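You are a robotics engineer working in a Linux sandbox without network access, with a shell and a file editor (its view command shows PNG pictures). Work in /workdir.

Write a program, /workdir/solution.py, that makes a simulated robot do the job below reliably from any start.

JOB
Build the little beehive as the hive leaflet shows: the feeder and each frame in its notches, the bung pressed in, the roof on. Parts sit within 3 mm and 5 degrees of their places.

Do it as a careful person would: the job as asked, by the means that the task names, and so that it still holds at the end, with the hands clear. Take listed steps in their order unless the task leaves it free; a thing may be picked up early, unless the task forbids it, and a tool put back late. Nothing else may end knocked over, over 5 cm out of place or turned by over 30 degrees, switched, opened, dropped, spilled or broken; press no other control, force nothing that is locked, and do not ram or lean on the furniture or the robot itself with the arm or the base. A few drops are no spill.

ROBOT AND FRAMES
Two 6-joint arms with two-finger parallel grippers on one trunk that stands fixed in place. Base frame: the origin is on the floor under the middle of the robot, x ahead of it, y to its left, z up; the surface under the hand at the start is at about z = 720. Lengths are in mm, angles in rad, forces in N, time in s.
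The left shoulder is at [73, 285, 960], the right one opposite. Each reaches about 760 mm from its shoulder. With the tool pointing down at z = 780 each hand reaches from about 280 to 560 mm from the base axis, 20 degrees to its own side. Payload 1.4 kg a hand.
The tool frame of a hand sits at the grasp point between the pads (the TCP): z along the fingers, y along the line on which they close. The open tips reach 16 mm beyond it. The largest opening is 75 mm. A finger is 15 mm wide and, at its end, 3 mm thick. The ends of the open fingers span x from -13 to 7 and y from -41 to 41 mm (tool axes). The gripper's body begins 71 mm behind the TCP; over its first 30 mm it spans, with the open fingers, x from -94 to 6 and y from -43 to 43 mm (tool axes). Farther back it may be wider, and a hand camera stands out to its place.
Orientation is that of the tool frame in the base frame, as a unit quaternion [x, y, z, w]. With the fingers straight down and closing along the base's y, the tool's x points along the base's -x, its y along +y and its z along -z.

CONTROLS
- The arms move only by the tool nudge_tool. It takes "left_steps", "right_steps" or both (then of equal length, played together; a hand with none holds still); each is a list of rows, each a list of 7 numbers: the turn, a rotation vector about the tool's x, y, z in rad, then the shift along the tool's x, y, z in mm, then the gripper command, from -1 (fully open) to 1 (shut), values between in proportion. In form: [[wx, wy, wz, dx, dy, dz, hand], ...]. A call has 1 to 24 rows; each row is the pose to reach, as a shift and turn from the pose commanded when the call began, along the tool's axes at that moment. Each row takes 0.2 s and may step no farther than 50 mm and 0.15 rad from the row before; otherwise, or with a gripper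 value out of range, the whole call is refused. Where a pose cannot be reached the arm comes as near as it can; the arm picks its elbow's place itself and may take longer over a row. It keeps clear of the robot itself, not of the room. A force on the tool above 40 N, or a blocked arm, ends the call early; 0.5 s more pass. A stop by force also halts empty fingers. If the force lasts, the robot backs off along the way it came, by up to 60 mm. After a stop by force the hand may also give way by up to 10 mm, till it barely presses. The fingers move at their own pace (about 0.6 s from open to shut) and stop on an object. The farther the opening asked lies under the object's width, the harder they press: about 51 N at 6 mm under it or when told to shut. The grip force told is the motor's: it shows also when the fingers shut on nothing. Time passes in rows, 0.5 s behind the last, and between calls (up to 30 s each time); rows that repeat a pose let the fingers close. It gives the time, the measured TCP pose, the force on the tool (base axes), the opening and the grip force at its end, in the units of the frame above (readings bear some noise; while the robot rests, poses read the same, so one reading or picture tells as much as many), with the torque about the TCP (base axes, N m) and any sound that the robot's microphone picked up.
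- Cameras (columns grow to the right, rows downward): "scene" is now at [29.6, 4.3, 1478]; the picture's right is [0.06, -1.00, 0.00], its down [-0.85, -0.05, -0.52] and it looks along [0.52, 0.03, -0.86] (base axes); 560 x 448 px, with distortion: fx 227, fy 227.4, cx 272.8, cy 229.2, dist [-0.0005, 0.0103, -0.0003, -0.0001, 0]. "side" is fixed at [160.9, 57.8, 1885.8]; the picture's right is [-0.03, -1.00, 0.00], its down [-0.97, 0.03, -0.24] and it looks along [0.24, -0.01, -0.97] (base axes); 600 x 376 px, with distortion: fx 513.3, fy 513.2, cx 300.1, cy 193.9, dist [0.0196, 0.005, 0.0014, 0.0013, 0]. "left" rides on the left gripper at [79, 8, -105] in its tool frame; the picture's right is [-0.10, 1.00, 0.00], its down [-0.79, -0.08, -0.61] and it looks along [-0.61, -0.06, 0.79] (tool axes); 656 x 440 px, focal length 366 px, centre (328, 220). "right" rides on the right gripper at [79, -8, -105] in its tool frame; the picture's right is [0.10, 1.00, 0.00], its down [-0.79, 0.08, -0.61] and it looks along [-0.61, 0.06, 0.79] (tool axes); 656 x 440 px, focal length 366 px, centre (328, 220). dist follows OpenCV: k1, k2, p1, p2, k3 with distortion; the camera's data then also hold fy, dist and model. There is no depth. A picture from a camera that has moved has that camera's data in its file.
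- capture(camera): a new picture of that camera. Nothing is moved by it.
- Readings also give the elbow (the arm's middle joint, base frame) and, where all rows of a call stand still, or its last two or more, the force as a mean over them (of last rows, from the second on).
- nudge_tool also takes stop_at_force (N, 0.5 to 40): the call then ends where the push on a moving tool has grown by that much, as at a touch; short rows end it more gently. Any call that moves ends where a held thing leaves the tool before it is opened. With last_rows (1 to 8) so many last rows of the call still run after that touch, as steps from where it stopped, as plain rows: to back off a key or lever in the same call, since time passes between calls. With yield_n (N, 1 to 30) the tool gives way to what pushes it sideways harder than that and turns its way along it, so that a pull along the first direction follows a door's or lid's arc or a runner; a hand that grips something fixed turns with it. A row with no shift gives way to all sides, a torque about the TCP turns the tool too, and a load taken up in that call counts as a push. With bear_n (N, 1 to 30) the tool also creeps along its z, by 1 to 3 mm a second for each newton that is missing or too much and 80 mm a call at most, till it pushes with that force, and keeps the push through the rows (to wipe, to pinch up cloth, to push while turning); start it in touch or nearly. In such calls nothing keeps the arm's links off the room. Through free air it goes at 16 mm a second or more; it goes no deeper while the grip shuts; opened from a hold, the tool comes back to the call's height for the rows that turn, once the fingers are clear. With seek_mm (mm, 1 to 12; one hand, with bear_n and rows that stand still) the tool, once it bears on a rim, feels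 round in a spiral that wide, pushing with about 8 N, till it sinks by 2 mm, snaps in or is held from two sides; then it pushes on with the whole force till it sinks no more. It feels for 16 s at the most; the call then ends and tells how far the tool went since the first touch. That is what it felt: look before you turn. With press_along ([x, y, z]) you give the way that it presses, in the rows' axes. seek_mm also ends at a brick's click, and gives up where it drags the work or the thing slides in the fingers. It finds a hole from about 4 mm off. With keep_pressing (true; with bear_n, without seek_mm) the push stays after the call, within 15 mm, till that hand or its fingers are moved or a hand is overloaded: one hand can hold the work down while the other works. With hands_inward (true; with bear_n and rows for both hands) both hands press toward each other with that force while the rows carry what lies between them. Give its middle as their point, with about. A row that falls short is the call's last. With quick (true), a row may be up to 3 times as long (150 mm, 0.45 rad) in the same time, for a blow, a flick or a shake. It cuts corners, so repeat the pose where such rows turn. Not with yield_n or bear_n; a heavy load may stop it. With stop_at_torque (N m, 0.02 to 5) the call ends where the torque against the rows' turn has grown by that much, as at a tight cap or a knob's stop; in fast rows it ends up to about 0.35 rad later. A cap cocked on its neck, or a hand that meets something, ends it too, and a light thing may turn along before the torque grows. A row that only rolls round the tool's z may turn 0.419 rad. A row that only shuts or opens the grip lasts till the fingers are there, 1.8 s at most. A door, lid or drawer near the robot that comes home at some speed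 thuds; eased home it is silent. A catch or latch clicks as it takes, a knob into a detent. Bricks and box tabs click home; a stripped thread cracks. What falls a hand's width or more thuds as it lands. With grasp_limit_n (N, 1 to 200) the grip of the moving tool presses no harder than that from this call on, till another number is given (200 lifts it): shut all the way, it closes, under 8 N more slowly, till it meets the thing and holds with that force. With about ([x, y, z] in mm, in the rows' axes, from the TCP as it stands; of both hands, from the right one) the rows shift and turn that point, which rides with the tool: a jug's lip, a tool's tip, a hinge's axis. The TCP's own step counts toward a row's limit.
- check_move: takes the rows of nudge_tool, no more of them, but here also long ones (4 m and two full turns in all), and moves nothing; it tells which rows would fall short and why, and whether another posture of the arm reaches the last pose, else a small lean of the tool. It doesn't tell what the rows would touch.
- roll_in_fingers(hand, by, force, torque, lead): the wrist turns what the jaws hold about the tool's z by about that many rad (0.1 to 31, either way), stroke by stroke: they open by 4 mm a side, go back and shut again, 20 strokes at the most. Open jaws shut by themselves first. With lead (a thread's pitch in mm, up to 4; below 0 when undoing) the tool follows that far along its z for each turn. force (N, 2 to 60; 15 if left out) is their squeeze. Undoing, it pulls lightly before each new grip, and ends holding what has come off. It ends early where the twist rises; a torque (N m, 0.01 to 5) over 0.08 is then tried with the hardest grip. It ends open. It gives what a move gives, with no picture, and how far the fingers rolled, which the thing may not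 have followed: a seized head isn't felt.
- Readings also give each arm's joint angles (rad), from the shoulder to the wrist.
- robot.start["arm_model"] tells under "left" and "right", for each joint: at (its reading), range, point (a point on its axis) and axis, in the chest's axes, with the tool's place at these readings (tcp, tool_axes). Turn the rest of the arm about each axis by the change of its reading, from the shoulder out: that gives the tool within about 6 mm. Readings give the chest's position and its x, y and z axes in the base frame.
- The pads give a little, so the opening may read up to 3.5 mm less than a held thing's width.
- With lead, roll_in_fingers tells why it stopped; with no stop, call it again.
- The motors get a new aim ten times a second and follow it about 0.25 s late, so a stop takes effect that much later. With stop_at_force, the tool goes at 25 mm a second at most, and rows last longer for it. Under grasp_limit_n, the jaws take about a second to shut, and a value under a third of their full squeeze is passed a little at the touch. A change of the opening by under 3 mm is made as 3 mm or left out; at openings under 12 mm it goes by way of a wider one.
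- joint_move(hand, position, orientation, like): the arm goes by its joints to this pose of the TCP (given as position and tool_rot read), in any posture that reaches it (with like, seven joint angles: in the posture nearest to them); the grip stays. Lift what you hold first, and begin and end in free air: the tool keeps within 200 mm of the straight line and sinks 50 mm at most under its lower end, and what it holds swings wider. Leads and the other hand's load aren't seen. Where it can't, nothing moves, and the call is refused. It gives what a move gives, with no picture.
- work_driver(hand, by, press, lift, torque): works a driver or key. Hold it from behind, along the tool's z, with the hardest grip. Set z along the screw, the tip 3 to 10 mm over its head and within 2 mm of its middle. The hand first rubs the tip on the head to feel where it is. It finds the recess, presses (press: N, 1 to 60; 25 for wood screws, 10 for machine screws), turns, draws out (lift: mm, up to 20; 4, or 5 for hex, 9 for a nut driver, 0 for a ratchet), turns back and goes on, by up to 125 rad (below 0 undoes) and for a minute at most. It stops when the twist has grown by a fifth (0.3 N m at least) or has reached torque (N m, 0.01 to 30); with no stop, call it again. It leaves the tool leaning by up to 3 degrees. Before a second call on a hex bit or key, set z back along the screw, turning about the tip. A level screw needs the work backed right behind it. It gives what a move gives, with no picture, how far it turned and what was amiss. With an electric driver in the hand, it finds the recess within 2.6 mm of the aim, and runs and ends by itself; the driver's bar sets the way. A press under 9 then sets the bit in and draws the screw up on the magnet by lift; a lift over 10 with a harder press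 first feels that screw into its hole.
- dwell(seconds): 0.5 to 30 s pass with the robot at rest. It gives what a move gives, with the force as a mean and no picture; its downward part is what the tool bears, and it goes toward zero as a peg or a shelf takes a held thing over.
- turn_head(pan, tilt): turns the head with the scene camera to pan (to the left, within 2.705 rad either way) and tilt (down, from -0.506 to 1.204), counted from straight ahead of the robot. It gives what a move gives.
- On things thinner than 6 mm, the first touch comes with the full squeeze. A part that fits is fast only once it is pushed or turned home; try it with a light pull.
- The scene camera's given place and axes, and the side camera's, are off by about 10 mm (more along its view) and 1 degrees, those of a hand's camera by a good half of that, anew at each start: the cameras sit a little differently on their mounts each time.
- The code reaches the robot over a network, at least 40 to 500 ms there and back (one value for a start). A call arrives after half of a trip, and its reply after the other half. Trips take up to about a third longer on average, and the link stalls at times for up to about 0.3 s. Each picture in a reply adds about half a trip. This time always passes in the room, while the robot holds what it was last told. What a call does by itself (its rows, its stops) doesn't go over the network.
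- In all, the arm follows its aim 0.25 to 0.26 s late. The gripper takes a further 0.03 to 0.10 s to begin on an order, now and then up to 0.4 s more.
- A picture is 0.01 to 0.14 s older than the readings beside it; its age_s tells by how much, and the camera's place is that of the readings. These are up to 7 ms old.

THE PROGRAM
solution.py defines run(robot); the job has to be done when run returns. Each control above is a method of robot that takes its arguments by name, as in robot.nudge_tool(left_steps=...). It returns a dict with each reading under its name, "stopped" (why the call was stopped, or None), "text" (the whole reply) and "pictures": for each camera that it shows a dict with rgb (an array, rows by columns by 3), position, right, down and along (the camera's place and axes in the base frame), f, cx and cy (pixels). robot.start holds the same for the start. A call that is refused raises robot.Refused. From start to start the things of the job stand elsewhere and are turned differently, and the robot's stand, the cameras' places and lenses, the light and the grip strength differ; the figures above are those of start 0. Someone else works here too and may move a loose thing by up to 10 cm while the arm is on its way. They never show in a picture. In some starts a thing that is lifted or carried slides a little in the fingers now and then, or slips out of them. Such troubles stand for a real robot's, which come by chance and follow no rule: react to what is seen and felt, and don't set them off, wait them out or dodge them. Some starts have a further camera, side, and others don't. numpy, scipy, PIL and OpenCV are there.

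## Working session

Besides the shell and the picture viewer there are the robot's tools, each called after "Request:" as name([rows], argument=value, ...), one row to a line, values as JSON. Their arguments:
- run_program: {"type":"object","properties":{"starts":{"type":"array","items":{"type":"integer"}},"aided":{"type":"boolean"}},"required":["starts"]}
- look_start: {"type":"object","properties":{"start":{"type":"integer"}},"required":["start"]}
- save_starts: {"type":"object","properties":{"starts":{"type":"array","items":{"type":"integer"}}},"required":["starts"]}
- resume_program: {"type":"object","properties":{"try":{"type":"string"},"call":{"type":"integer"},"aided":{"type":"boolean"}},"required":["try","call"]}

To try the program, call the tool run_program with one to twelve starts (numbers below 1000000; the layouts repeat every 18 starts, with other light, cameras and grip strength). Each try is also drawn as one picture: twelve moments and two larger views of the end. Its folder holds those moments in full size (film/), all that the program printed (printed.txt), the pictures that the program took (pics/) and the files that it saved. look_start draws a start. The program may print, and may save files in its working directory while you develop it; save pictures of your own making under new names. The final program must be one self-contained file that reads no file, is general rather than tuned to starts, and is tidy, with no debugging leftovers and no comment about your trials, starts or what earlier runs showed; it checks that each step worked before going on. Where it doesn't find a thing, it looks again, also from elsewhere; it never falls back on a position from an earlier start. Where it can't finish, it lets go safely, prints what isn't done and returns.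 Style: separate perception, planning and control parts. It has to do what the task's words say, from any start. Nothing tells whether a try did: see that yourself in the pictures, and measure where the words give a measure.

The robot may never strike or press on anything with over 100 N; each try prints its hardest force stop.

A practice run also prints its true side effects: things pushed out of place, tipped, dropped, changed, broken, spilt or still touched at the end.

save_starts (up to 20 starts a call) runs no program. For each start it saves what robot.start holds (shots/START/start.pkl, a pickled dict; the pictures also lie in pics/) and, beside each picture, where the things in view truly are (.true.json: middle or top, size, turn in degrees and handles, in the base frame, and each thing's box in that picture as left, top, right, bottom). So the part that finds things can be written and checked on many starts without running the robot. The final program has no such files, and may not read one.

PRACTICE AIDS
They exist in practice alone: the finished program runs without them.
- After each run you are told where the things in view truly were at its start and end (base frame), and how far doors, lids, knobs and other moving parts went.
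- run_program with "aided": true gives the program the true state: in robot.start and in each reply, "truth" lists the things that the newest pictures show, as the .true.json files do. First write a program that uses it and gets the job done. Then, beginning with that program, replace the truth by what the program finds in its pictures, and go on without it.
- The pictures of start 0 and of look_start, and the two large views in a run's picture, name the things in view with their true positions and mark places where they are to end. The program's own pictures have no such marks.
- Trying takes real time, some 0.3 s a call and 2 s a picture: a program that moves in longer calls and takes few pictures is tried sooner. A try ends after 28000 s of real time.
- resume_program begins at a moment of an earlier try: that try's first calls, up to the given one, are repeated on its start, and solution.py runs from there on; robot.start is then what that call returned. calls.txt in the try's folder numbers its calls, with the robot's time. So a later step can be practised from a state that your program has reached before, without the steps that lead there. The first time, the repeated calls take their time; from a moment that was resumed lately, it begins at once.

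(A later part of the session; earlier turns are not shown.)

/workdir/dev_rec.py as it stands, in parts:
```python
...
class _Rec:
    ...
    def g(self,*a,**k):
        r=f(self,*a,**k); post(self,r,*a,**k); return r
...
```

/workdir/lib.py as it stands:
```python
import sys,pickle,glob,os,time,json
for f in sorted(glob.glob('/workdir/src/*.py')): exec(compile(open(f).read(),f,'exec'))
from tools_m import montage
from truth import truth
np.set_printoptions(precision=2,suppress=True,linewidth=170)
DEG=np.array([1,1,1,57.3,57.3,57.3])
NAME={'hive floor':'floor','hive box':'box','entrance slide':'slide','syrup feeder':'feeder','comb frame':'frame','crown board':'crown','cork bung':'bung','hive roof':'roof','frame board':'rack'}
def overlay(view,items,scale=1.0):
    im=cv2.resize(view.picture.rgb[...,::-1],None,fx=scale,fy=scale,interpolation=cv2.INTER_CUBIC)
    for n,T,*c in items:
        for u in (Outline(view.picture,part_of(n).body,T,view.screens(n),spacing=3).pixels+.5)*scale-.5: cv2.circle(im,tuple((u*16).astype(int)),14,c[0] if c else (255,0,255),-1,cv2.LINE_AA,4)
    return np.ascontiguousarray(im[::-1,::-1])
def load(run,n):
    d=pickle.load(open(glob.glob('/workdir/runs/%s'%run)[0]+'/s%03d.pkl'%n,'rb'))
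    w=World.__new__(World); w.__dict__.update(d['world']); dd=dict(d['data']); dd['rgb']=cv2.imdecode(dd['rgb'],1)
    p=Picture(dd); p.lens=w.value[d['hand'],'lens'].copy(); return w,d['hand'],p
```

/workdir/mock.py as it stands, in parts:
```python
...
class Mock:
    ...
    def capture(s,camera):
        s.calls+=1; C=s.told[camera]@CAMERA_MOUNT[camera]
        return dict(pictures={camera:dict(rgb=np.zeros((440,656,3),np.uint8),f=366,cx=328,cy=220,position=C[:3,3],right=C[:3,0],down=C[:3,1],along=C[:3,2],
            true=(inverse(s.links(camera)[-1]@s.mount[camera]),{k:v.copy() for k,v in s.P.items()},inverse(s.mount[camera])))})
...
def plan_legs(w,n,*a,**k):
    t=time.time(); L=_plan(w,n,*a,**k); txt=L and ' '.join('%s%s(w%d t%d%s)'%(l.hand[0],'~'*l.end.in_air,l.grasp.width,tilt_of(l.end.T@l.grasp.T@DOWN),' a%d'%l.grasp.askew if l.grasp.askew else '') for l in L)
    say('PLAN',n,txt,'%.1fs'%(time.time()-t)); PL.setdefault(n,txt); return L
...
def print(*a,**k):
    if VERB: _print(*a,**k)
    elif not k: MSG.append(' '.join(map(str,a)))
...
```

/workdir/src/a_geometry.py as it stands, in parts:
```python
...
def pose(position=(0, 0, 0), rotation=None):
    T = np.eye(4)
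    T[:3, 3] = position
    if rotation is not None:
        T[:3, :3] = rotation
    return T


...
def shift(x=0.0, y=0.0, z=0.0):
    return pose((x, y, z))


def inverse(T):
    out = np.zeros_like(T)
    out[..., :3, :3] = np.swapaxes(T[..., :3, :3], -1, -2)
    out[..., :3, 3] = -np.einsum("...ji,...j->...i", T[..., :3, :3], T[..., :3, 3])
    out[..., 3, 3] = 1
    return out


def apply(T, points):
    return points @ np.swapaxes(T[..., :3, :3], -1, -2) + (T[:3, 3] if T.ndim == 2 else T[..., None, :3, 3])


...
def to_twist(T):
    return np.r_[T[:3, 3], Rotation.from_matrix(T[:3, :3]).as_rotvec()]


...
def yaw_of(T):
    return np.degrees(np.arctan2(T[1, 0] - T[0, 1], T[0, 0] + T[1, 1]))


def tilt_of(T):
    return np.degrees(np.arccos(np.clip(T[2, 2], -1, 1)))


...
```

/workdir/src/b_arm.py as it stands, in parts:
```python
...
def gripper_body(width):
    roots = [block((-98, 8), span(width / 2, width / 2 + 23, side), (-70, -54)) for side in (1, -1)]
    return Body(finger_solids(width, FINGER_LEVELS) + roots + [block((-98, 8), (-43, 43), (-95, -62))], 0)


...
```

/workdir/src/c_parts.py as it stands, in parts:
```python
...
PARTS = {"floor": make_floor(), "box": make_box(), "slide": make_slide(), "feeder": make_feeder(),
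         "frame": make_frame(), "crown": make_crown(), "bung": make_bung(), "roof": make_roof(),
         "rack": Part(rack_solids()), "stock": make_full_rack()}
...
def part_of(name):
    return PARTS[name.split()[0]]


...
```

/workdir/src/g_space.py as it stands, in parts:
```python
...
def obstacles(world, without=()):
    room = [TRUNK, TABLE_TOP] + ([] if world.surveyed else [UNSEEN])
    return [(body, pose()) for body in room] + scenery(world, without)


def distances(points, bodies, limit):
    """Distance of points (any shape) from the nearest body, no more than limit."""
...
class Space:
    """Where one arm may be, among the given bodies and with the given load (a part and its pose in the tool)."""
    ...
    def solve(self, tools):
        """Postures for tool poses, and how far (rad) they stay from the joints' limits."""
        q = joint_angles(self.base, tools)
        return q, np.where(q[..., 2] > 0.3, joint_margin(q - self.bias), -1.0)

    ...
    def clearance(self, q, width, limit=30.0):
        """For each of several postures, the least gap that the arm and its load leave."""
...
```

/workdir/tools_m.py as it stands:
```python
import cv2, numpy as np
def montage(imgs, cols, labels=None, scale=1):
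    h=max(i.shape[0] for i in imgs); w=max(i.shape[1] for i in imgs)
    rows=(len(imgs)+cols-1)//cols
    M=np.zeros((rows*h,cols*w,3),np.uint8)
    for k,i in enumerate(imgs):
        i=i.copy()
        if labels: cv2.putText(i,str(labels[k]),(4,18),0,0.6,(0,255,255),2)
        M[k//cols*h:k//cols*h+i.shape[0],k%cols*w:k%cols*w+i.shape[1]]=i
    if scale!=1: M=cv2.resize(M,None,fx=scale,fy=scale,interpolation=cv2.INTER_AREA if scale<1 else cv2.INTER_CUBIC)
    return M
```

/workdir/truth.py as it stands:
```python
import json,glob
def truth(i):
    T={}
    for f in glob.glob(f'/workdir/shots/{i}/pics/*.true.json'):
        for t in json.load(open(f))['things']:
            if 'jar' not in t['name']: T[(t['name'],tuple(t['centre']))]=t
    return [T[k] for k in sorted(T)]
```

View /workdir/v/a.png

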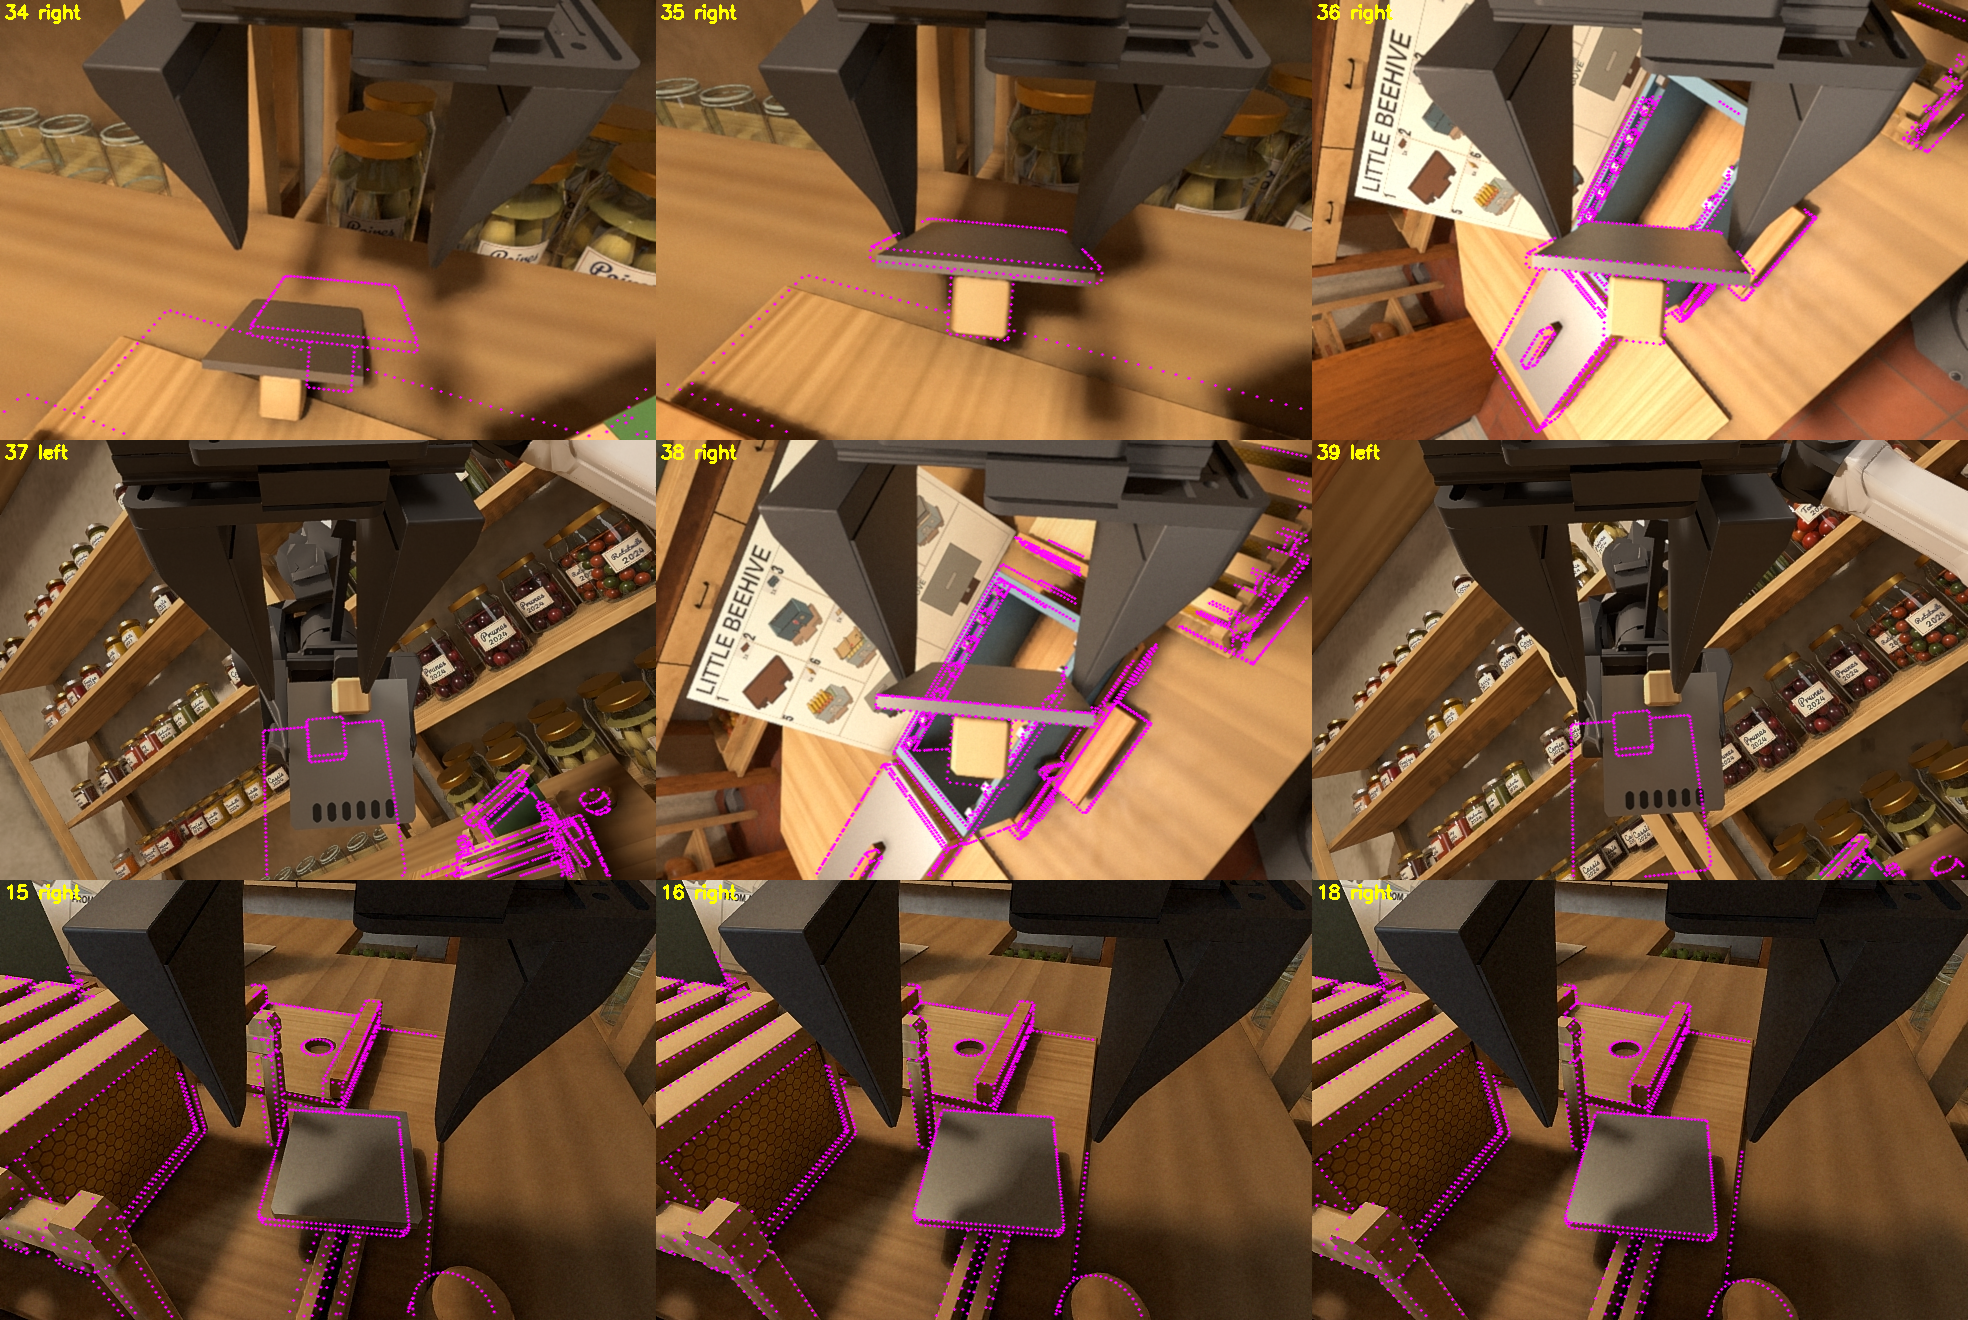

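```bash
cd /workdir && export OMP_NUM_THREADS=1 OPENBLAS_NUM_THREADS=1; cat > t3.py <<'EOF'
from lib import *
for n in range(34,41):
    d=pickle.load(open('runs/017_start0/s%03d.pkl'%n,'rb')); w,h,p=load('017_start0',n)
    t=[t for t in d['truth'] if t['name']=='entrance slide']; T=w.pose('slide')
    print(n,h,t and (t[0]['centre'],t[0]['yaw'],t[0]['tilt']),'belief',apply(T,PARTS['slide'].body.middle),'%.0f %.0f'%(yaw_of(T),tilt_of(T)), to_twist(inverse(w.value['slide']))*DEG if w.holder['slide'] else '')
w,h,p=load('017_start11',17)
L=plan_legs(w,'slide'); g=L[0].grasp; T=w.pose('slide')@g.T; print(T[:3,3])
gb=gripper_body(75); rng=np.random.default_rng(0)
pts=np.vstack([rng.dirichlet(np.ones(len(s.corners))*.15,3000)@s.corners for s in gb.solids])
sp=Space(w,'right',obstacles(w,['slide']))
for d in (0,5,10,15,22):
    A=T@shift(z=-d); P=apply(A,pts); D={n:distances(P,[(part_of(n).body,w.pose(n))],20.) for n in w.holder}
    print(d,sp.clearance(sp.solve(A[None])[0],75,8.),{n:(round(v.min(),1),pts[v.argmin()].round(),apply(inverse(w.pose(n)),P[v.argmin()]).round()) for n,v in D.items() if v.min()<8})
EOF
python t3.py
```

```text
34 right ([560.0, -445.0, 731.0], -170.0, 62) belief [ 560. -445.  731.] -80 62 
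35 right ([559.0, -446.0, 751.0], -170.0, 62) belief [ 566.21 -440.44  746.22] -81 62 [   9.76    0.01   43.2    -0.01 -135.16   -0.01]
36 right ([394.0, -6.0, 1038.0], -149.0, 32) belief [ 401.54   -0.07 1031.53] -60 30 [  11.18   -0.2    43.79   -0.77 -134.56   -0.69]
37 left ([393.0, -6.0, 1038.0], -149.0, 32) belief [ 396.53    9.61 1030.97] -56 33 [  18.97   -0.32   52.17   -0.82 -148.82   -0.52]
38 right ([393.0, -15.0, 1040.0], -149.0, 34) belief [ 401.57    1.23 1030.94] -60 30 [  18.97   -0.3    52.18   -0.84 -148.81   -0.48]
39 left ([392.0, -15.0, 1040.0], -149.0, 34) belief [ 401.62    1.04 1030.86] -60 30 [  18.97   -0.33   52.66   -0.87 -148.78   -0.34]
40 right ([390.0, -16.0, 1040.0], -149.0, 33) belief [ 400.37   -0.96 1030.07] -60 30 [  18.97   -0.33   52.66   -0.87 -148.78   -0.34]
[ 381.22 -481.37  762.77]
0 [2.16] {'rack': (np.float64(1.6), array([-48.,  38., -44.]), array([  51., -109.,   86.])), 'slide': (np.float64(4.5), array([ -9., -38.,  12.]), array([ 1., 38., 37.]))}
5 [4.89] {'rack': (np.float64(4.4), array([-46.,  38., -40.]), array([  48., -110.,   87.])), 'slide': (np.float64(4.5), array([  4., -38.,  15.]), array([ 0., 38., 24.]))}
10 [8.] {'rack': (np.float64(7.2), array([-43.,  38., -37.]), array([  46., -110.,   88.])), 'slide': (np.float64(4.5), array([  5., -38.,  16.]), array([ 4., 38., 23.]))}
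15 [8.] {'slide': (np.float64(6.4), array([ 5., 38., 16.]), array([  8., -38.,  21.]))}
22 [8.] {}
```

```bash
cd /workdir && sed -n '44,52p' runs/017_start11/calls.txt | cut -c1-150; cat > solution.py <<'EOF'
def run(robot):
    for c in ("right","scene","side"):
        try: robot.capture(camera=c)
        except robot.Refused as e: print(e)
EOF
```

```text
44 74.0 s nudge_tool
45 76.1 s nudge_tool
46 76.3 s capture
47 78.0 s nudge_tool
48 79.7 s nudge_tool
49 81.1 s nudge_tool
50 84.7 s nudge_tool
51 88.6 s nudge_tool
52 88.8 s capture
```

Request:
resume_program(try="017_start11", call=48, aided=true)

```text
start 11: the program ran to its end; ended at 80 s after 3 calls; force stops 0; side effects: hive right board is still touched; picture: runs/018_start11/film.png
truly, at the start (base frame, mm): hive box middle [323.0, 353.0, 782.0], turned -78.0 degrees; entrance slide middle [391.0, -477.0, 743.0], turned 102.0 degrees; comb frame middle [358.0, -240.0, 776.0], turned -90.0 degrees; comb frame middle [358.0, -274.0, 776.0], turned -90.0 degrees; comb frame middle [358.0, -308.0, 776.0], turned -90.0 degrees; comb frame middle [358.0, -342.0, 776.0], turned -90.0 degrees; comb frame middle [358.0, -376.0, 776.0], turned -90.0 degrees; syrup feeder middle [283.0, -154.0, 760.0], turned 134.0 degrees; crown board middle [520.0, -340.0, 743.0], turned -90.0 degrees; hive roof middle [579.0, 358.0, 762.0], turned -114.0 degrees; cork bung middle [339.0, -539.0, 733.0], turned 98.0 degrees; hive floor middle [445.0, -50.0, 739.0], turned -90.0 degrees; frame board middle [440.0, -370.0, 767.0], turned -90.0 degrees; hive box board middle [428.0, 282.0, 725.0], turned -90.0 degrees
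truly, at the end (base frame, mm): hive box middle [460.0, -50.0, 802.0], turned -90.0 degrees; entrance slide middle [391.0, -477.0, 743.0], turned 102.0 degrees; comb frame middle [358.0, -240.0, 776.0], turned -90.0 degrees; comb frame middle [358.0, -274.0, 776.0], turned -90.0 degrees; comb frame middle [358.0, -308.0, 776.0], turned -90.0 degrees; comb frame middle [358.0, -342.0, 776.0], turned -90.0 degrees; comb frame middle [358.0, -376.0, 776.0], turned -90.0 degrees; syrup feeder middle [283.0, -154.0, 760.0], turned 134.0 degrees; crown board middle [520.0, -340.0, 743.0], turned -90.0 degrees; hive roof middle [579.0, 358.0, 762.0], turned -114.0 degrees; cork bung middle [339.0, -539.0, 733.0], turned 98.0 degrees; frame board middle [440.0, -370.0, 767.0], turned -90.0 degrees; bottled pears jar middle [381.0, -776.0, 683.0], turned -160.0 degrees; bottled pears jar middle [264.0, -775.0, 683.0], turned 162.0 degrees; bottled pears jar middle [507.0, -780.0, 683.0], turned -172.0 degrees; bottled pears jar middle [143.0, -775.0, 683.0], turned -155.0 degrees
```

```bash
cd /workdir; ls; wc -l src/*; cat build.sh; cat src/a_geometry.py src/b_arm.py
```

```text
__pycache__
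build.sh
crop.py
dev.py
dev2.py
dev_id.py
dev_k.py
dev_peek.py
dev_rec.py
dev_seed.py
dev_survey.py
fitdim.py
kin0.py
lib.py
lib0.py
lib1.py
m1.py
m2.py
m3.py
m4.py
m5.py
m_box.py
m_floor.py
m_rack.py
m_rest.py
mock.py
mont.py
pics
reach.py
runs
shots
shots_of.py
show.py
solution.py
src
start0
sub.py
t1.py
t2.py
t3.py
t4.py
t5.py
t6.py
t7.py
t8.py
t9.py
tools_m.py
tr.py
truth.py
v
   211 src/a_geometry.py
   126 src/b_arm.py
   228 src/c_parts.py
   198 src/d_match.py
   200 src/e_world.py
   240 src/f_search.py
   134 src/g_space.py
   210 src/h_moves.py
    77 src/i_views.py
   146 src/j_arms.py
    82 src/k_eyes.py
   175 src/l_scout.py
   195 src/m_hands.py
    86 src/n_job.py
  2308 total
#!/bin/bash
# build.sh [dev files...] : solution.py from src/ plus development tails
cd /workdir; { first=1; for f in src/*.py "$@"; do [ $first = 1 ] || printf '\n\n'; first=0; cat $f; done; } > solution.py; python -m py_compile solution.py && wc -l solution.py
import collections
import functools
import itertools

import cv2
import numpy as np
from scipy.sparse.csgraph import dijkstra
from scipy.spatial import ConvexHull
from scipy.spatial.transform import Rotation

# ======================================================================================
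# Geometry: poses are 4 x 4 matrices in mm, bodies are unions of convex solids
# ======================================================================================

UP = np.array([0.0, 0.0, 1.0])


def pose(position=(0, 0, 0), rotation=None):
    T = np.eye(4)
    T[:3, 3] = position
    if rotation is not None:
        T[:3, :3] = rotation
    return T


def turn(axis, degrees):
    return pose(rotation=Rotation.from_euler(axis, degrees, degrees=True).as_matrix())


def shift(x=0.0, y=0.0, z=0.0):
    return pose((x, y, z))


def inverse(T):
    out = np.zeros_like(T)
    out[..., :3, :3] = np.swapaxes(T[..., :3, :3], -1, -2)
    out[..., :3, 3] = -np.einsum("...ji,...j->...i", T[..., :3, :3], T[..., :3, 3])
    out[..., 3, 3] = 1
    return out


def apply(T, points):
    return points @ np.swapaxes(T[..., :3, :3], -1, -2) + (T[:3, 3] if T.ndim == 2 else T[..., None, :3, 3])


def from_twist(v):
    """Pose from a shift (mm) and a rotation vector (rad)."""
    return pose(v[:3], cv2.Rodrigues(np.array(v[3:6], float))[0])


def to_twist(T):
    return np.r_[T[:3, 3], Rotation.from_matrix(T[:3, :3]).as_rotvec()]


def skew(v):
    return np.array([[0, -v[2], v[1]], [v[2], 0, -v[0]], [-v[1], v[0], 0]])


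def adjoint(T):
    """Maps a small twist in T's own axes to the axes that T is given in."""
    R = T[:3, :3]
    return np.block([[R, skew(T[:3, 3]) @ R], [np.zeros((3, 3)), R]])


def unit(v):
    return v / (np.linalg.norm(v, axis=-1, keepdims=True) + 1e-12)


def yaw_of(T):
    return np.degrees(np.arctan2(T[1, 0] - T[0, 1], T[0, 0] + T[1, 1]))


def tilt_of(T):
    return np.degrees(np.arccos(np.clip(T[2, 2], -1, 1)))


def gap(A, B):
    """Distance (mm) and angle (degrees) between two poses."""
    v = to_twist(inverse(A) @ B)
    return np.linalg.norm(v[:3]), np.degrees(np.linalg.norm(v[3:]))


def blend(A, B, share):
    return A @ from_twist(to_twist(inverse(A) @ B) * share)


class Solid:
    """A convex solid. Its material tells which flush joints show as edges."""

    def __init__(self, corners, material="wood", smooth=False):
        hull = ConvexHull(np.array(corners, float))
        self.corners = hull.points[hull.vertices]
        self.material, self.smooth = material, smooth
        _, first = np.unique(hull.equations.round(4) + 0.0, axis=0, return_index=True)
        self.planes = hull.equations[first]
        self.edges = []
        for a, (face, others) in enumerate(zip(hull.simplices, hull.neighbors)):
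            for k, b in enumerate(others):
                normals = hull.equations[[a, b], :3]
                if a < b and normals[0] @ normals[1] < 0.9999:
                    self.edges.append((*hull.points[np.delete(face, k)], *normals))

    def depth(self, points):
        """Below zero inside; outside it is a lower bound of the distance."""
        return (points @ self.planes[:, :3].T + self.planes[:, 3]).max(-1)


def block(x, y, z, material="wood"):
    return Solid(list(itertools.product(x, y, z)), material)


def loft(*levels, material="wood"):
    """Hull of rectangles, each given as (x range, y range, z)."""
    return Solid([(a, b, z) for x, y, z in levels for a in x for b in y], material)


def lathe(*levels, material="wood", centre=(0, 0), sides=24):
    """Hull of circles, each given as (radius, z)."""
    angles = np.arange(sides) * 2 * np.pi / sides
    ring = np.c_[np.cos(angles), np.sin(angles)]
    return Solid([(*(centre + r * c), z) for r, z in levels for c in ring], material, smooth=True)


def moved(solids, T):
    return [Solid(apply(T, s.corners), s.material, s.smooth) for s in solids]


def span(a, b, side=1):
    return sorted((a * side, b * side))


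class Body:
    """A union of convex solids, with points sampled along its visible edges."""

    def __init__(self, solids, spacing=4.0, lines=()):
        self.solids, self.spacing = solids, spacing
        self.corners = np.vstack([s.corners for s in solids])
        self.low, self.high = self.corners.min(0), self.corners.max(0)
        self.middle = (self.low + self.high) / 2
        self.radius = np.linalg.norm(self.high - self.middle)
        most = max(len(s.planes) for s in solids)
        self.planes = np.stack([np.resize(s.planes, (most, 4)) for s in solids], 1)
        bounds = np.array([(s.corners.min(0), s.corners.max(0)) for s in solids])
        self.box_middles, self.box_halves = bounds.mean(1), (bounds[:, 1] - bounds[:, 0]) / 2
        self.lines = lines
        if spacing:
            self._sample_edges(spacing, lines)

    def _sample_edges(self, spacing, lines):
        rows = []
        edges = [(*e, s.smooth) for s in self.solids for e in s.edges] + [(*l, False) for l in lines]
        for number, (a, b, n1, n2, smooth) in enumerate(edges):
            a, b = np.array(a, float), np.array(b, float)
            length = np.linalg.norm(b - a)
            count = max(1, round(length / spacing))
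            outline_only = smooth and np.dot(n1, n2) > 0.9
            if length > 1.5:
                for t in (np.arange(count) + 0.5) / count:
                    rows.append([*(a + t * (b - a)), *unit(b - a), *n1, *n2, outline_only, number,
                                 number >= len(edges) - len(lines)])
        rows = np.array(rows, float)
        rows = rows[np.sort(np.unique(rows[:, :3].round(1), axis=0, return_index=True)[1])]
        points, along, n1 = rows[:, :3], rows[:, 3:6], rows[:, 6:9]
        angles = (np.arange(24) + 0.5) * np.pi / 12
        ring = points[:, None] + 0.2 * (np.cos(angles)[:, None] * n1[:, None]
                                        + np.sin(angles)[:, None] * np.cross(along, n1)[:, None])
        inside = np.array([s.depth(ring) < 0 for s in self.solids])
        filled = inside.any(0).sum(1)
        materials = sum(inside[[s.material == m for s in self.solids]].any((0, 2)).astype(int)
                        for m in {s.material for s in self.solids})
        keep = (filled < 24) & ((filled != 12) | (materials > 1) | (rows[:, 12] > 0)) | (rows[:, 14] > 0)
        rows = rows[keep]
        self.points, self.along = rows[:, :3], rows[:, 3:6]
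        self.normals = rows[:, 6:12].reshape(-1, 2, 3)
        self.outline_only, self.edge = rows[:, 12] > 0, rows[:, 13].astype(int)

    def keep_edges(self, keep):
        for name in ("points", "along", "normals", "outline_only", "edge"):
            setattr(self, name, getattr(self, name)[keep])

    def distance(self, points, limit):
        """Distance of points from the solids' bounding boxes (below zero inside), no more than limit."""
        out = np.array(np.broadcast_to(limit, len(points)), float)
        near = np.flatnonzero((np.abs(points - self.middle) - (self.high - self.middle)).max(1) < out)
        over = np.abs(points[near, None] - self.box_middles) - self.box_halves
        outside = np.sqrt((np.maximum(over, 0) ** 2).sum(2)) + np.minimum(over.max(2), 0)
        out[near] = np.minimum(out[near], outside.min(1))
        return out

    def hides(self, points, eye, grow=-0.05, start=0.4):
        """Which of the points the body hides from the eye (all in the body's axes)."""
        rays = eye - points
        length = np.linalg.norm(rays, axis=1)
        rays = rays / length[:, None]
        hidden = np.zeros(len(points), bool)
        with np.errstate(divide="ignore", invalid="ignore"):
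            t = (np.array([self.low - grow, self.high + grow])[:, None] - points) / rays
        near = np.maximum(t.min(0).max(1), start) < np.minimum(t.max(0).min(1), length)
        height = self.planes[..., :3] @ points[near].T + self.planes[..., 3:] - grow
        rate = self.planes[..., :3] @ rays[near].T
        t = -height / np.where(np.abs(rate) < 1e-9, 1e-9, rate)
        enter = np.where(rate <= -1e-9, t, start).max(0)
        leave = np.where(rate > -1e-9, t, np.inf).min(0)
        hidden[near] = (np.maximum(enter, start) < np.minimum(leave, length[near])).any(0)
        return hidden

    def visible(self, eye):
        """Indices of the edge points seen from the eye, given in the body's axes."""
        facing = np.einsum("nkj,nj->nk", self.normals, eye - self.points) > 0
        index = np.flatnonzero(~self.outline_only | (facing[:, 0] != facing[:, 1]))
        return index[~self.hides(self.points[index], eye)]
# ======================================================================================
# The robot: kinematics and shape
# ======================================================================================

SIDE = {"left": 1, "right": -1}
OTHER = {"left": "right", "right": "left"}
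DOWN = pose(rotation=np.diag([-1.0, 1.0, -1.0]))
OPEN_WIDTH = 75.0
JOINT_LOW = np.array([-1.9, -1.536, 0.44, -1.536, -1.42, -2.059])
JOINT_HIGH = np.array([1.9, 2.059, 3.054, 1.536, 1.42, 2.059])
JOINT_AXES = (2, 1, 1, 1, 0, 2)
UPPER_ARM, FOREARM, WRIST = 264.0, np.array([-60.0, 0.0, 245.0]), 74.0
TCP_OFFSET = np.array([44.0, 0.0, 166.3])
CAMERA_MOUNT = {"left": from_twist(np.r_[79.1, 7.6, -105.0, np.radians([-28.43, -31.35, 91.74])]),
                "right": from_twist(np.r_[79.0, -8.0, -104.3, np.radians([-30.58, -27.72, 81.09])])}


def shoulder(hand):
    return shift(60, 300 * SIDE[hand], 960)


def hinge(axis, angle):
    T = np.zeros(np.shape(angle) + (4, 4))
    i, j = (axis + 1) % 3, (axis + 2) % 3
    T[..., axis, axis] = T[..., 3, 3] = 1
    T[..., i, i] = T[..., j, j] = np.cos(angle)
    T[..., j, i] = np.sin(angle)
    T[..., i, j] = -np.sin(angle)
    return T


LINK_STEPS = (pose(), shift(x=20), shift(z=UPPER_ARM), pose(FOREARM) @ turn("y", 180), shift(z=-WRIST), pose())


def link_poses(base, q):
    """Poses of the six links and of the tool, for any number of postures."""
    poses = [base]
    for k, (step, axis) in enumerate(zip(LINK_STEPS, JOINT_AXES)):
        poses.append(poses[-1] @ step @ hinge(axis, q[..., k]))
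    return np.stack(poses[1:] + [poses[-1] @ DOWN @ pose(TCP_OFFSET)], -3)


def joint_angles(base, tool):
    """Elbow-up postures for tool poses; a pose out of reach gets a straight elbow, which is out of range."""
    wrist = inverse(base) @ tool @ pose(-TCP_OFFSET) @ DOWN
    x, y, z = (wrist[..., k, 3] for k in range(3))
    heading = np.arctan2(y, x)
    M = hinge(2, -heading) @ wrist
    pitch = np.arctan2(M[..., 0, 2], M[..., 2, 2])
    out, up = np.hypot(x, y) - 20 + WRIST * np.sin(pitch), z + WRIST * np.cos(pitch)
    reach, forearm = np.hypot(out, up), np.linalg.norm(FOREARM)
    bend = np.arccos(np.clip((reach ** 2 - UPPER_ARM ** 2 - forearm ** 2) / (2 * UPPER_ARM * forearm), -1, 1))
    lean = np.arctan2(out, up) - np.arctan2(forearm * np.sin(bend), UPPER_ARM + forearm * np.cos(bend))
    elbow = bend + np.arctan2(-FOREARM[0], FOREARM[2])
    return np.stack([heading, lean, elbow, pitch - lean - elbow + np.pi, np.arcsin(np.clip(-M[..., 1, 2], -1, 1)),
                     np.arctan2(M[..., 1, 0], M[..., 1, 1])], -1)


def joint_margin(q):
    return np.minimum(q - JOINT_LOW, JOINT_HIGH - q).min(-1)


def gravity_torques(poses, load=0.0, load_at=(0, 0, 0)):
    """Torques (N m) that the weight of the links and of a load (kg, in tool axes) puts on the joints."""
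    links = np.array([1, 2, 3, 4, 6, 6])
    centres = np.array([(0, 0, 132), FOREARM / 2, (0, 0, -37), (0, 0, 0), (-35, 0, -100), load_at], float)
    weights = 9.81e-3 * np.array([1.3, 1.0, 0.45, 0.4, 0.6, load]) * (links >= np.arange(6)[:, None])
    levers = weights @ apply(poses[links], centres[:, None])[:, 0] - weights.sum(1)[:, None] * poses[:6, :3, 3]
    axes = poses[np.arange(6), :3, JOINT_AXES]
    return levers[:, 0] * axes[:, 1] - levers[:, 1] * axes[:, 0]


# A finger's sections from tip to root: z, back and front in x, thickness.
FINGER = np.array([(15.8, -5.4, 5.3, 2.74), (3.2, -16.9, 5.9, 4.47), (-13.0, -27.6, 6.7, 6.7), (-53.8, -54.7, 8.4, 21.9)])
FINGER_LEVELS = (15.8, 11, 6, 1, -5, -13, -21, -30, -42, -53.8)
# Rounded bars of the arm: link (6 is the tool), the two ends, radius.
ARM_BARS = ((1, (0, 0, 150), (0, 0, 264), 46), (2, (0, 0, 0), (-60, 0, 60), 46), (2, (-60, 0, 60), (-60, 0, 245), 42),
            (3, (0, 0, 0), (0, 0, -74), 42), (3, (0, 0, -74), (70, 0, -74), 36),
            (6, (-44, 0, -115), (-44, 0, -190), 33), (6, (-83, 0, -100), (-83, 0, -105), 17),
            (6, (-16, 0, -128), (75, 0, -128), 11), (6, (85, -8, -122), (85, 8, -122), 19))


def finger_section(z):
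    return [np.interp(-z, -FINGER[:, 0], FINGER[:, k]) for k in (1, 2, 3)]


def finger_solids(width, levels):
    sections = [(z, *finger_section(z)) for z in levels]
    return [loft(*[((back, front), span(width / 2, width / 2 + thick, side), z) for z, back, front, thick in pair])
            for side in (1, -1) for pair in zip(sections, sections[1:])]


@functools.lru_cache(maxsize=None)
def finger_outline(width):
    """The fingers as their own camera sees them."""
    body = Body(finger_solids(width, FINGER[:, 0]), 1.5)
    x, y, z = body.points.T
    joint = np.isclose(z[:, None], FINGER[1:, 0]).any(1)
    body.keep_edges((z > -50) & ~joint & ~((np.abs(y) < width / 2 + 0.01) & (x > 3) & (z < 15.7)))
    body.outline_only[:] = True
    return body


@functools.lru_cache(maxsize=None)
def gripper_body(width):
    roots = [block((-98, 8), span(width / 2, width / 2 + 23, side), (-70, -54)) for side in (1, -1)]
    return Body(finger_solids(width, FINGER_LEVELS) + roots + [block((-98, 8), (-43, 43), (-95, -62))], 0)


LINK_BODIES = [(link, Body([block(*np.c_[np.minimum(a, b) - 0.9 * r, np.maximum(a, b) + 0.9 * r])], 0))
               for link, a, b, r in ARM_BARS]


@functools.lru_cache(maxsize=None)
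def arm_balls(width):
    """Balls that fill an arm: rows of link, centre and radius."""
    balls = [(link, *centre, r) for link, a, b, r in ARM_BARS
             for centre in np.linspace(a, b, 2 + int(np.linalg.norm(np.subtract(a, b)) / r))]
    balls += [(6, x, y, -80, 17) for x in np.linspace(-85, -5, 5) for y in (-30, 0, 30)]
    for side in (1, -1):
        balls += [(6, x, side * (width / 2 + 11), -64, 13) for x in np.linspace(-88, -2, 7)]
        for z in FINGER_LEVELS:
            back, front, thick = finger_section(z)
            balls += [(6, x, side * (width / 2 + y), z, 0) for y in (0, thick)
                      for x in np.linspace(back, front, 2 + int((front - back) / 13))]
    return np.array(balls)
```

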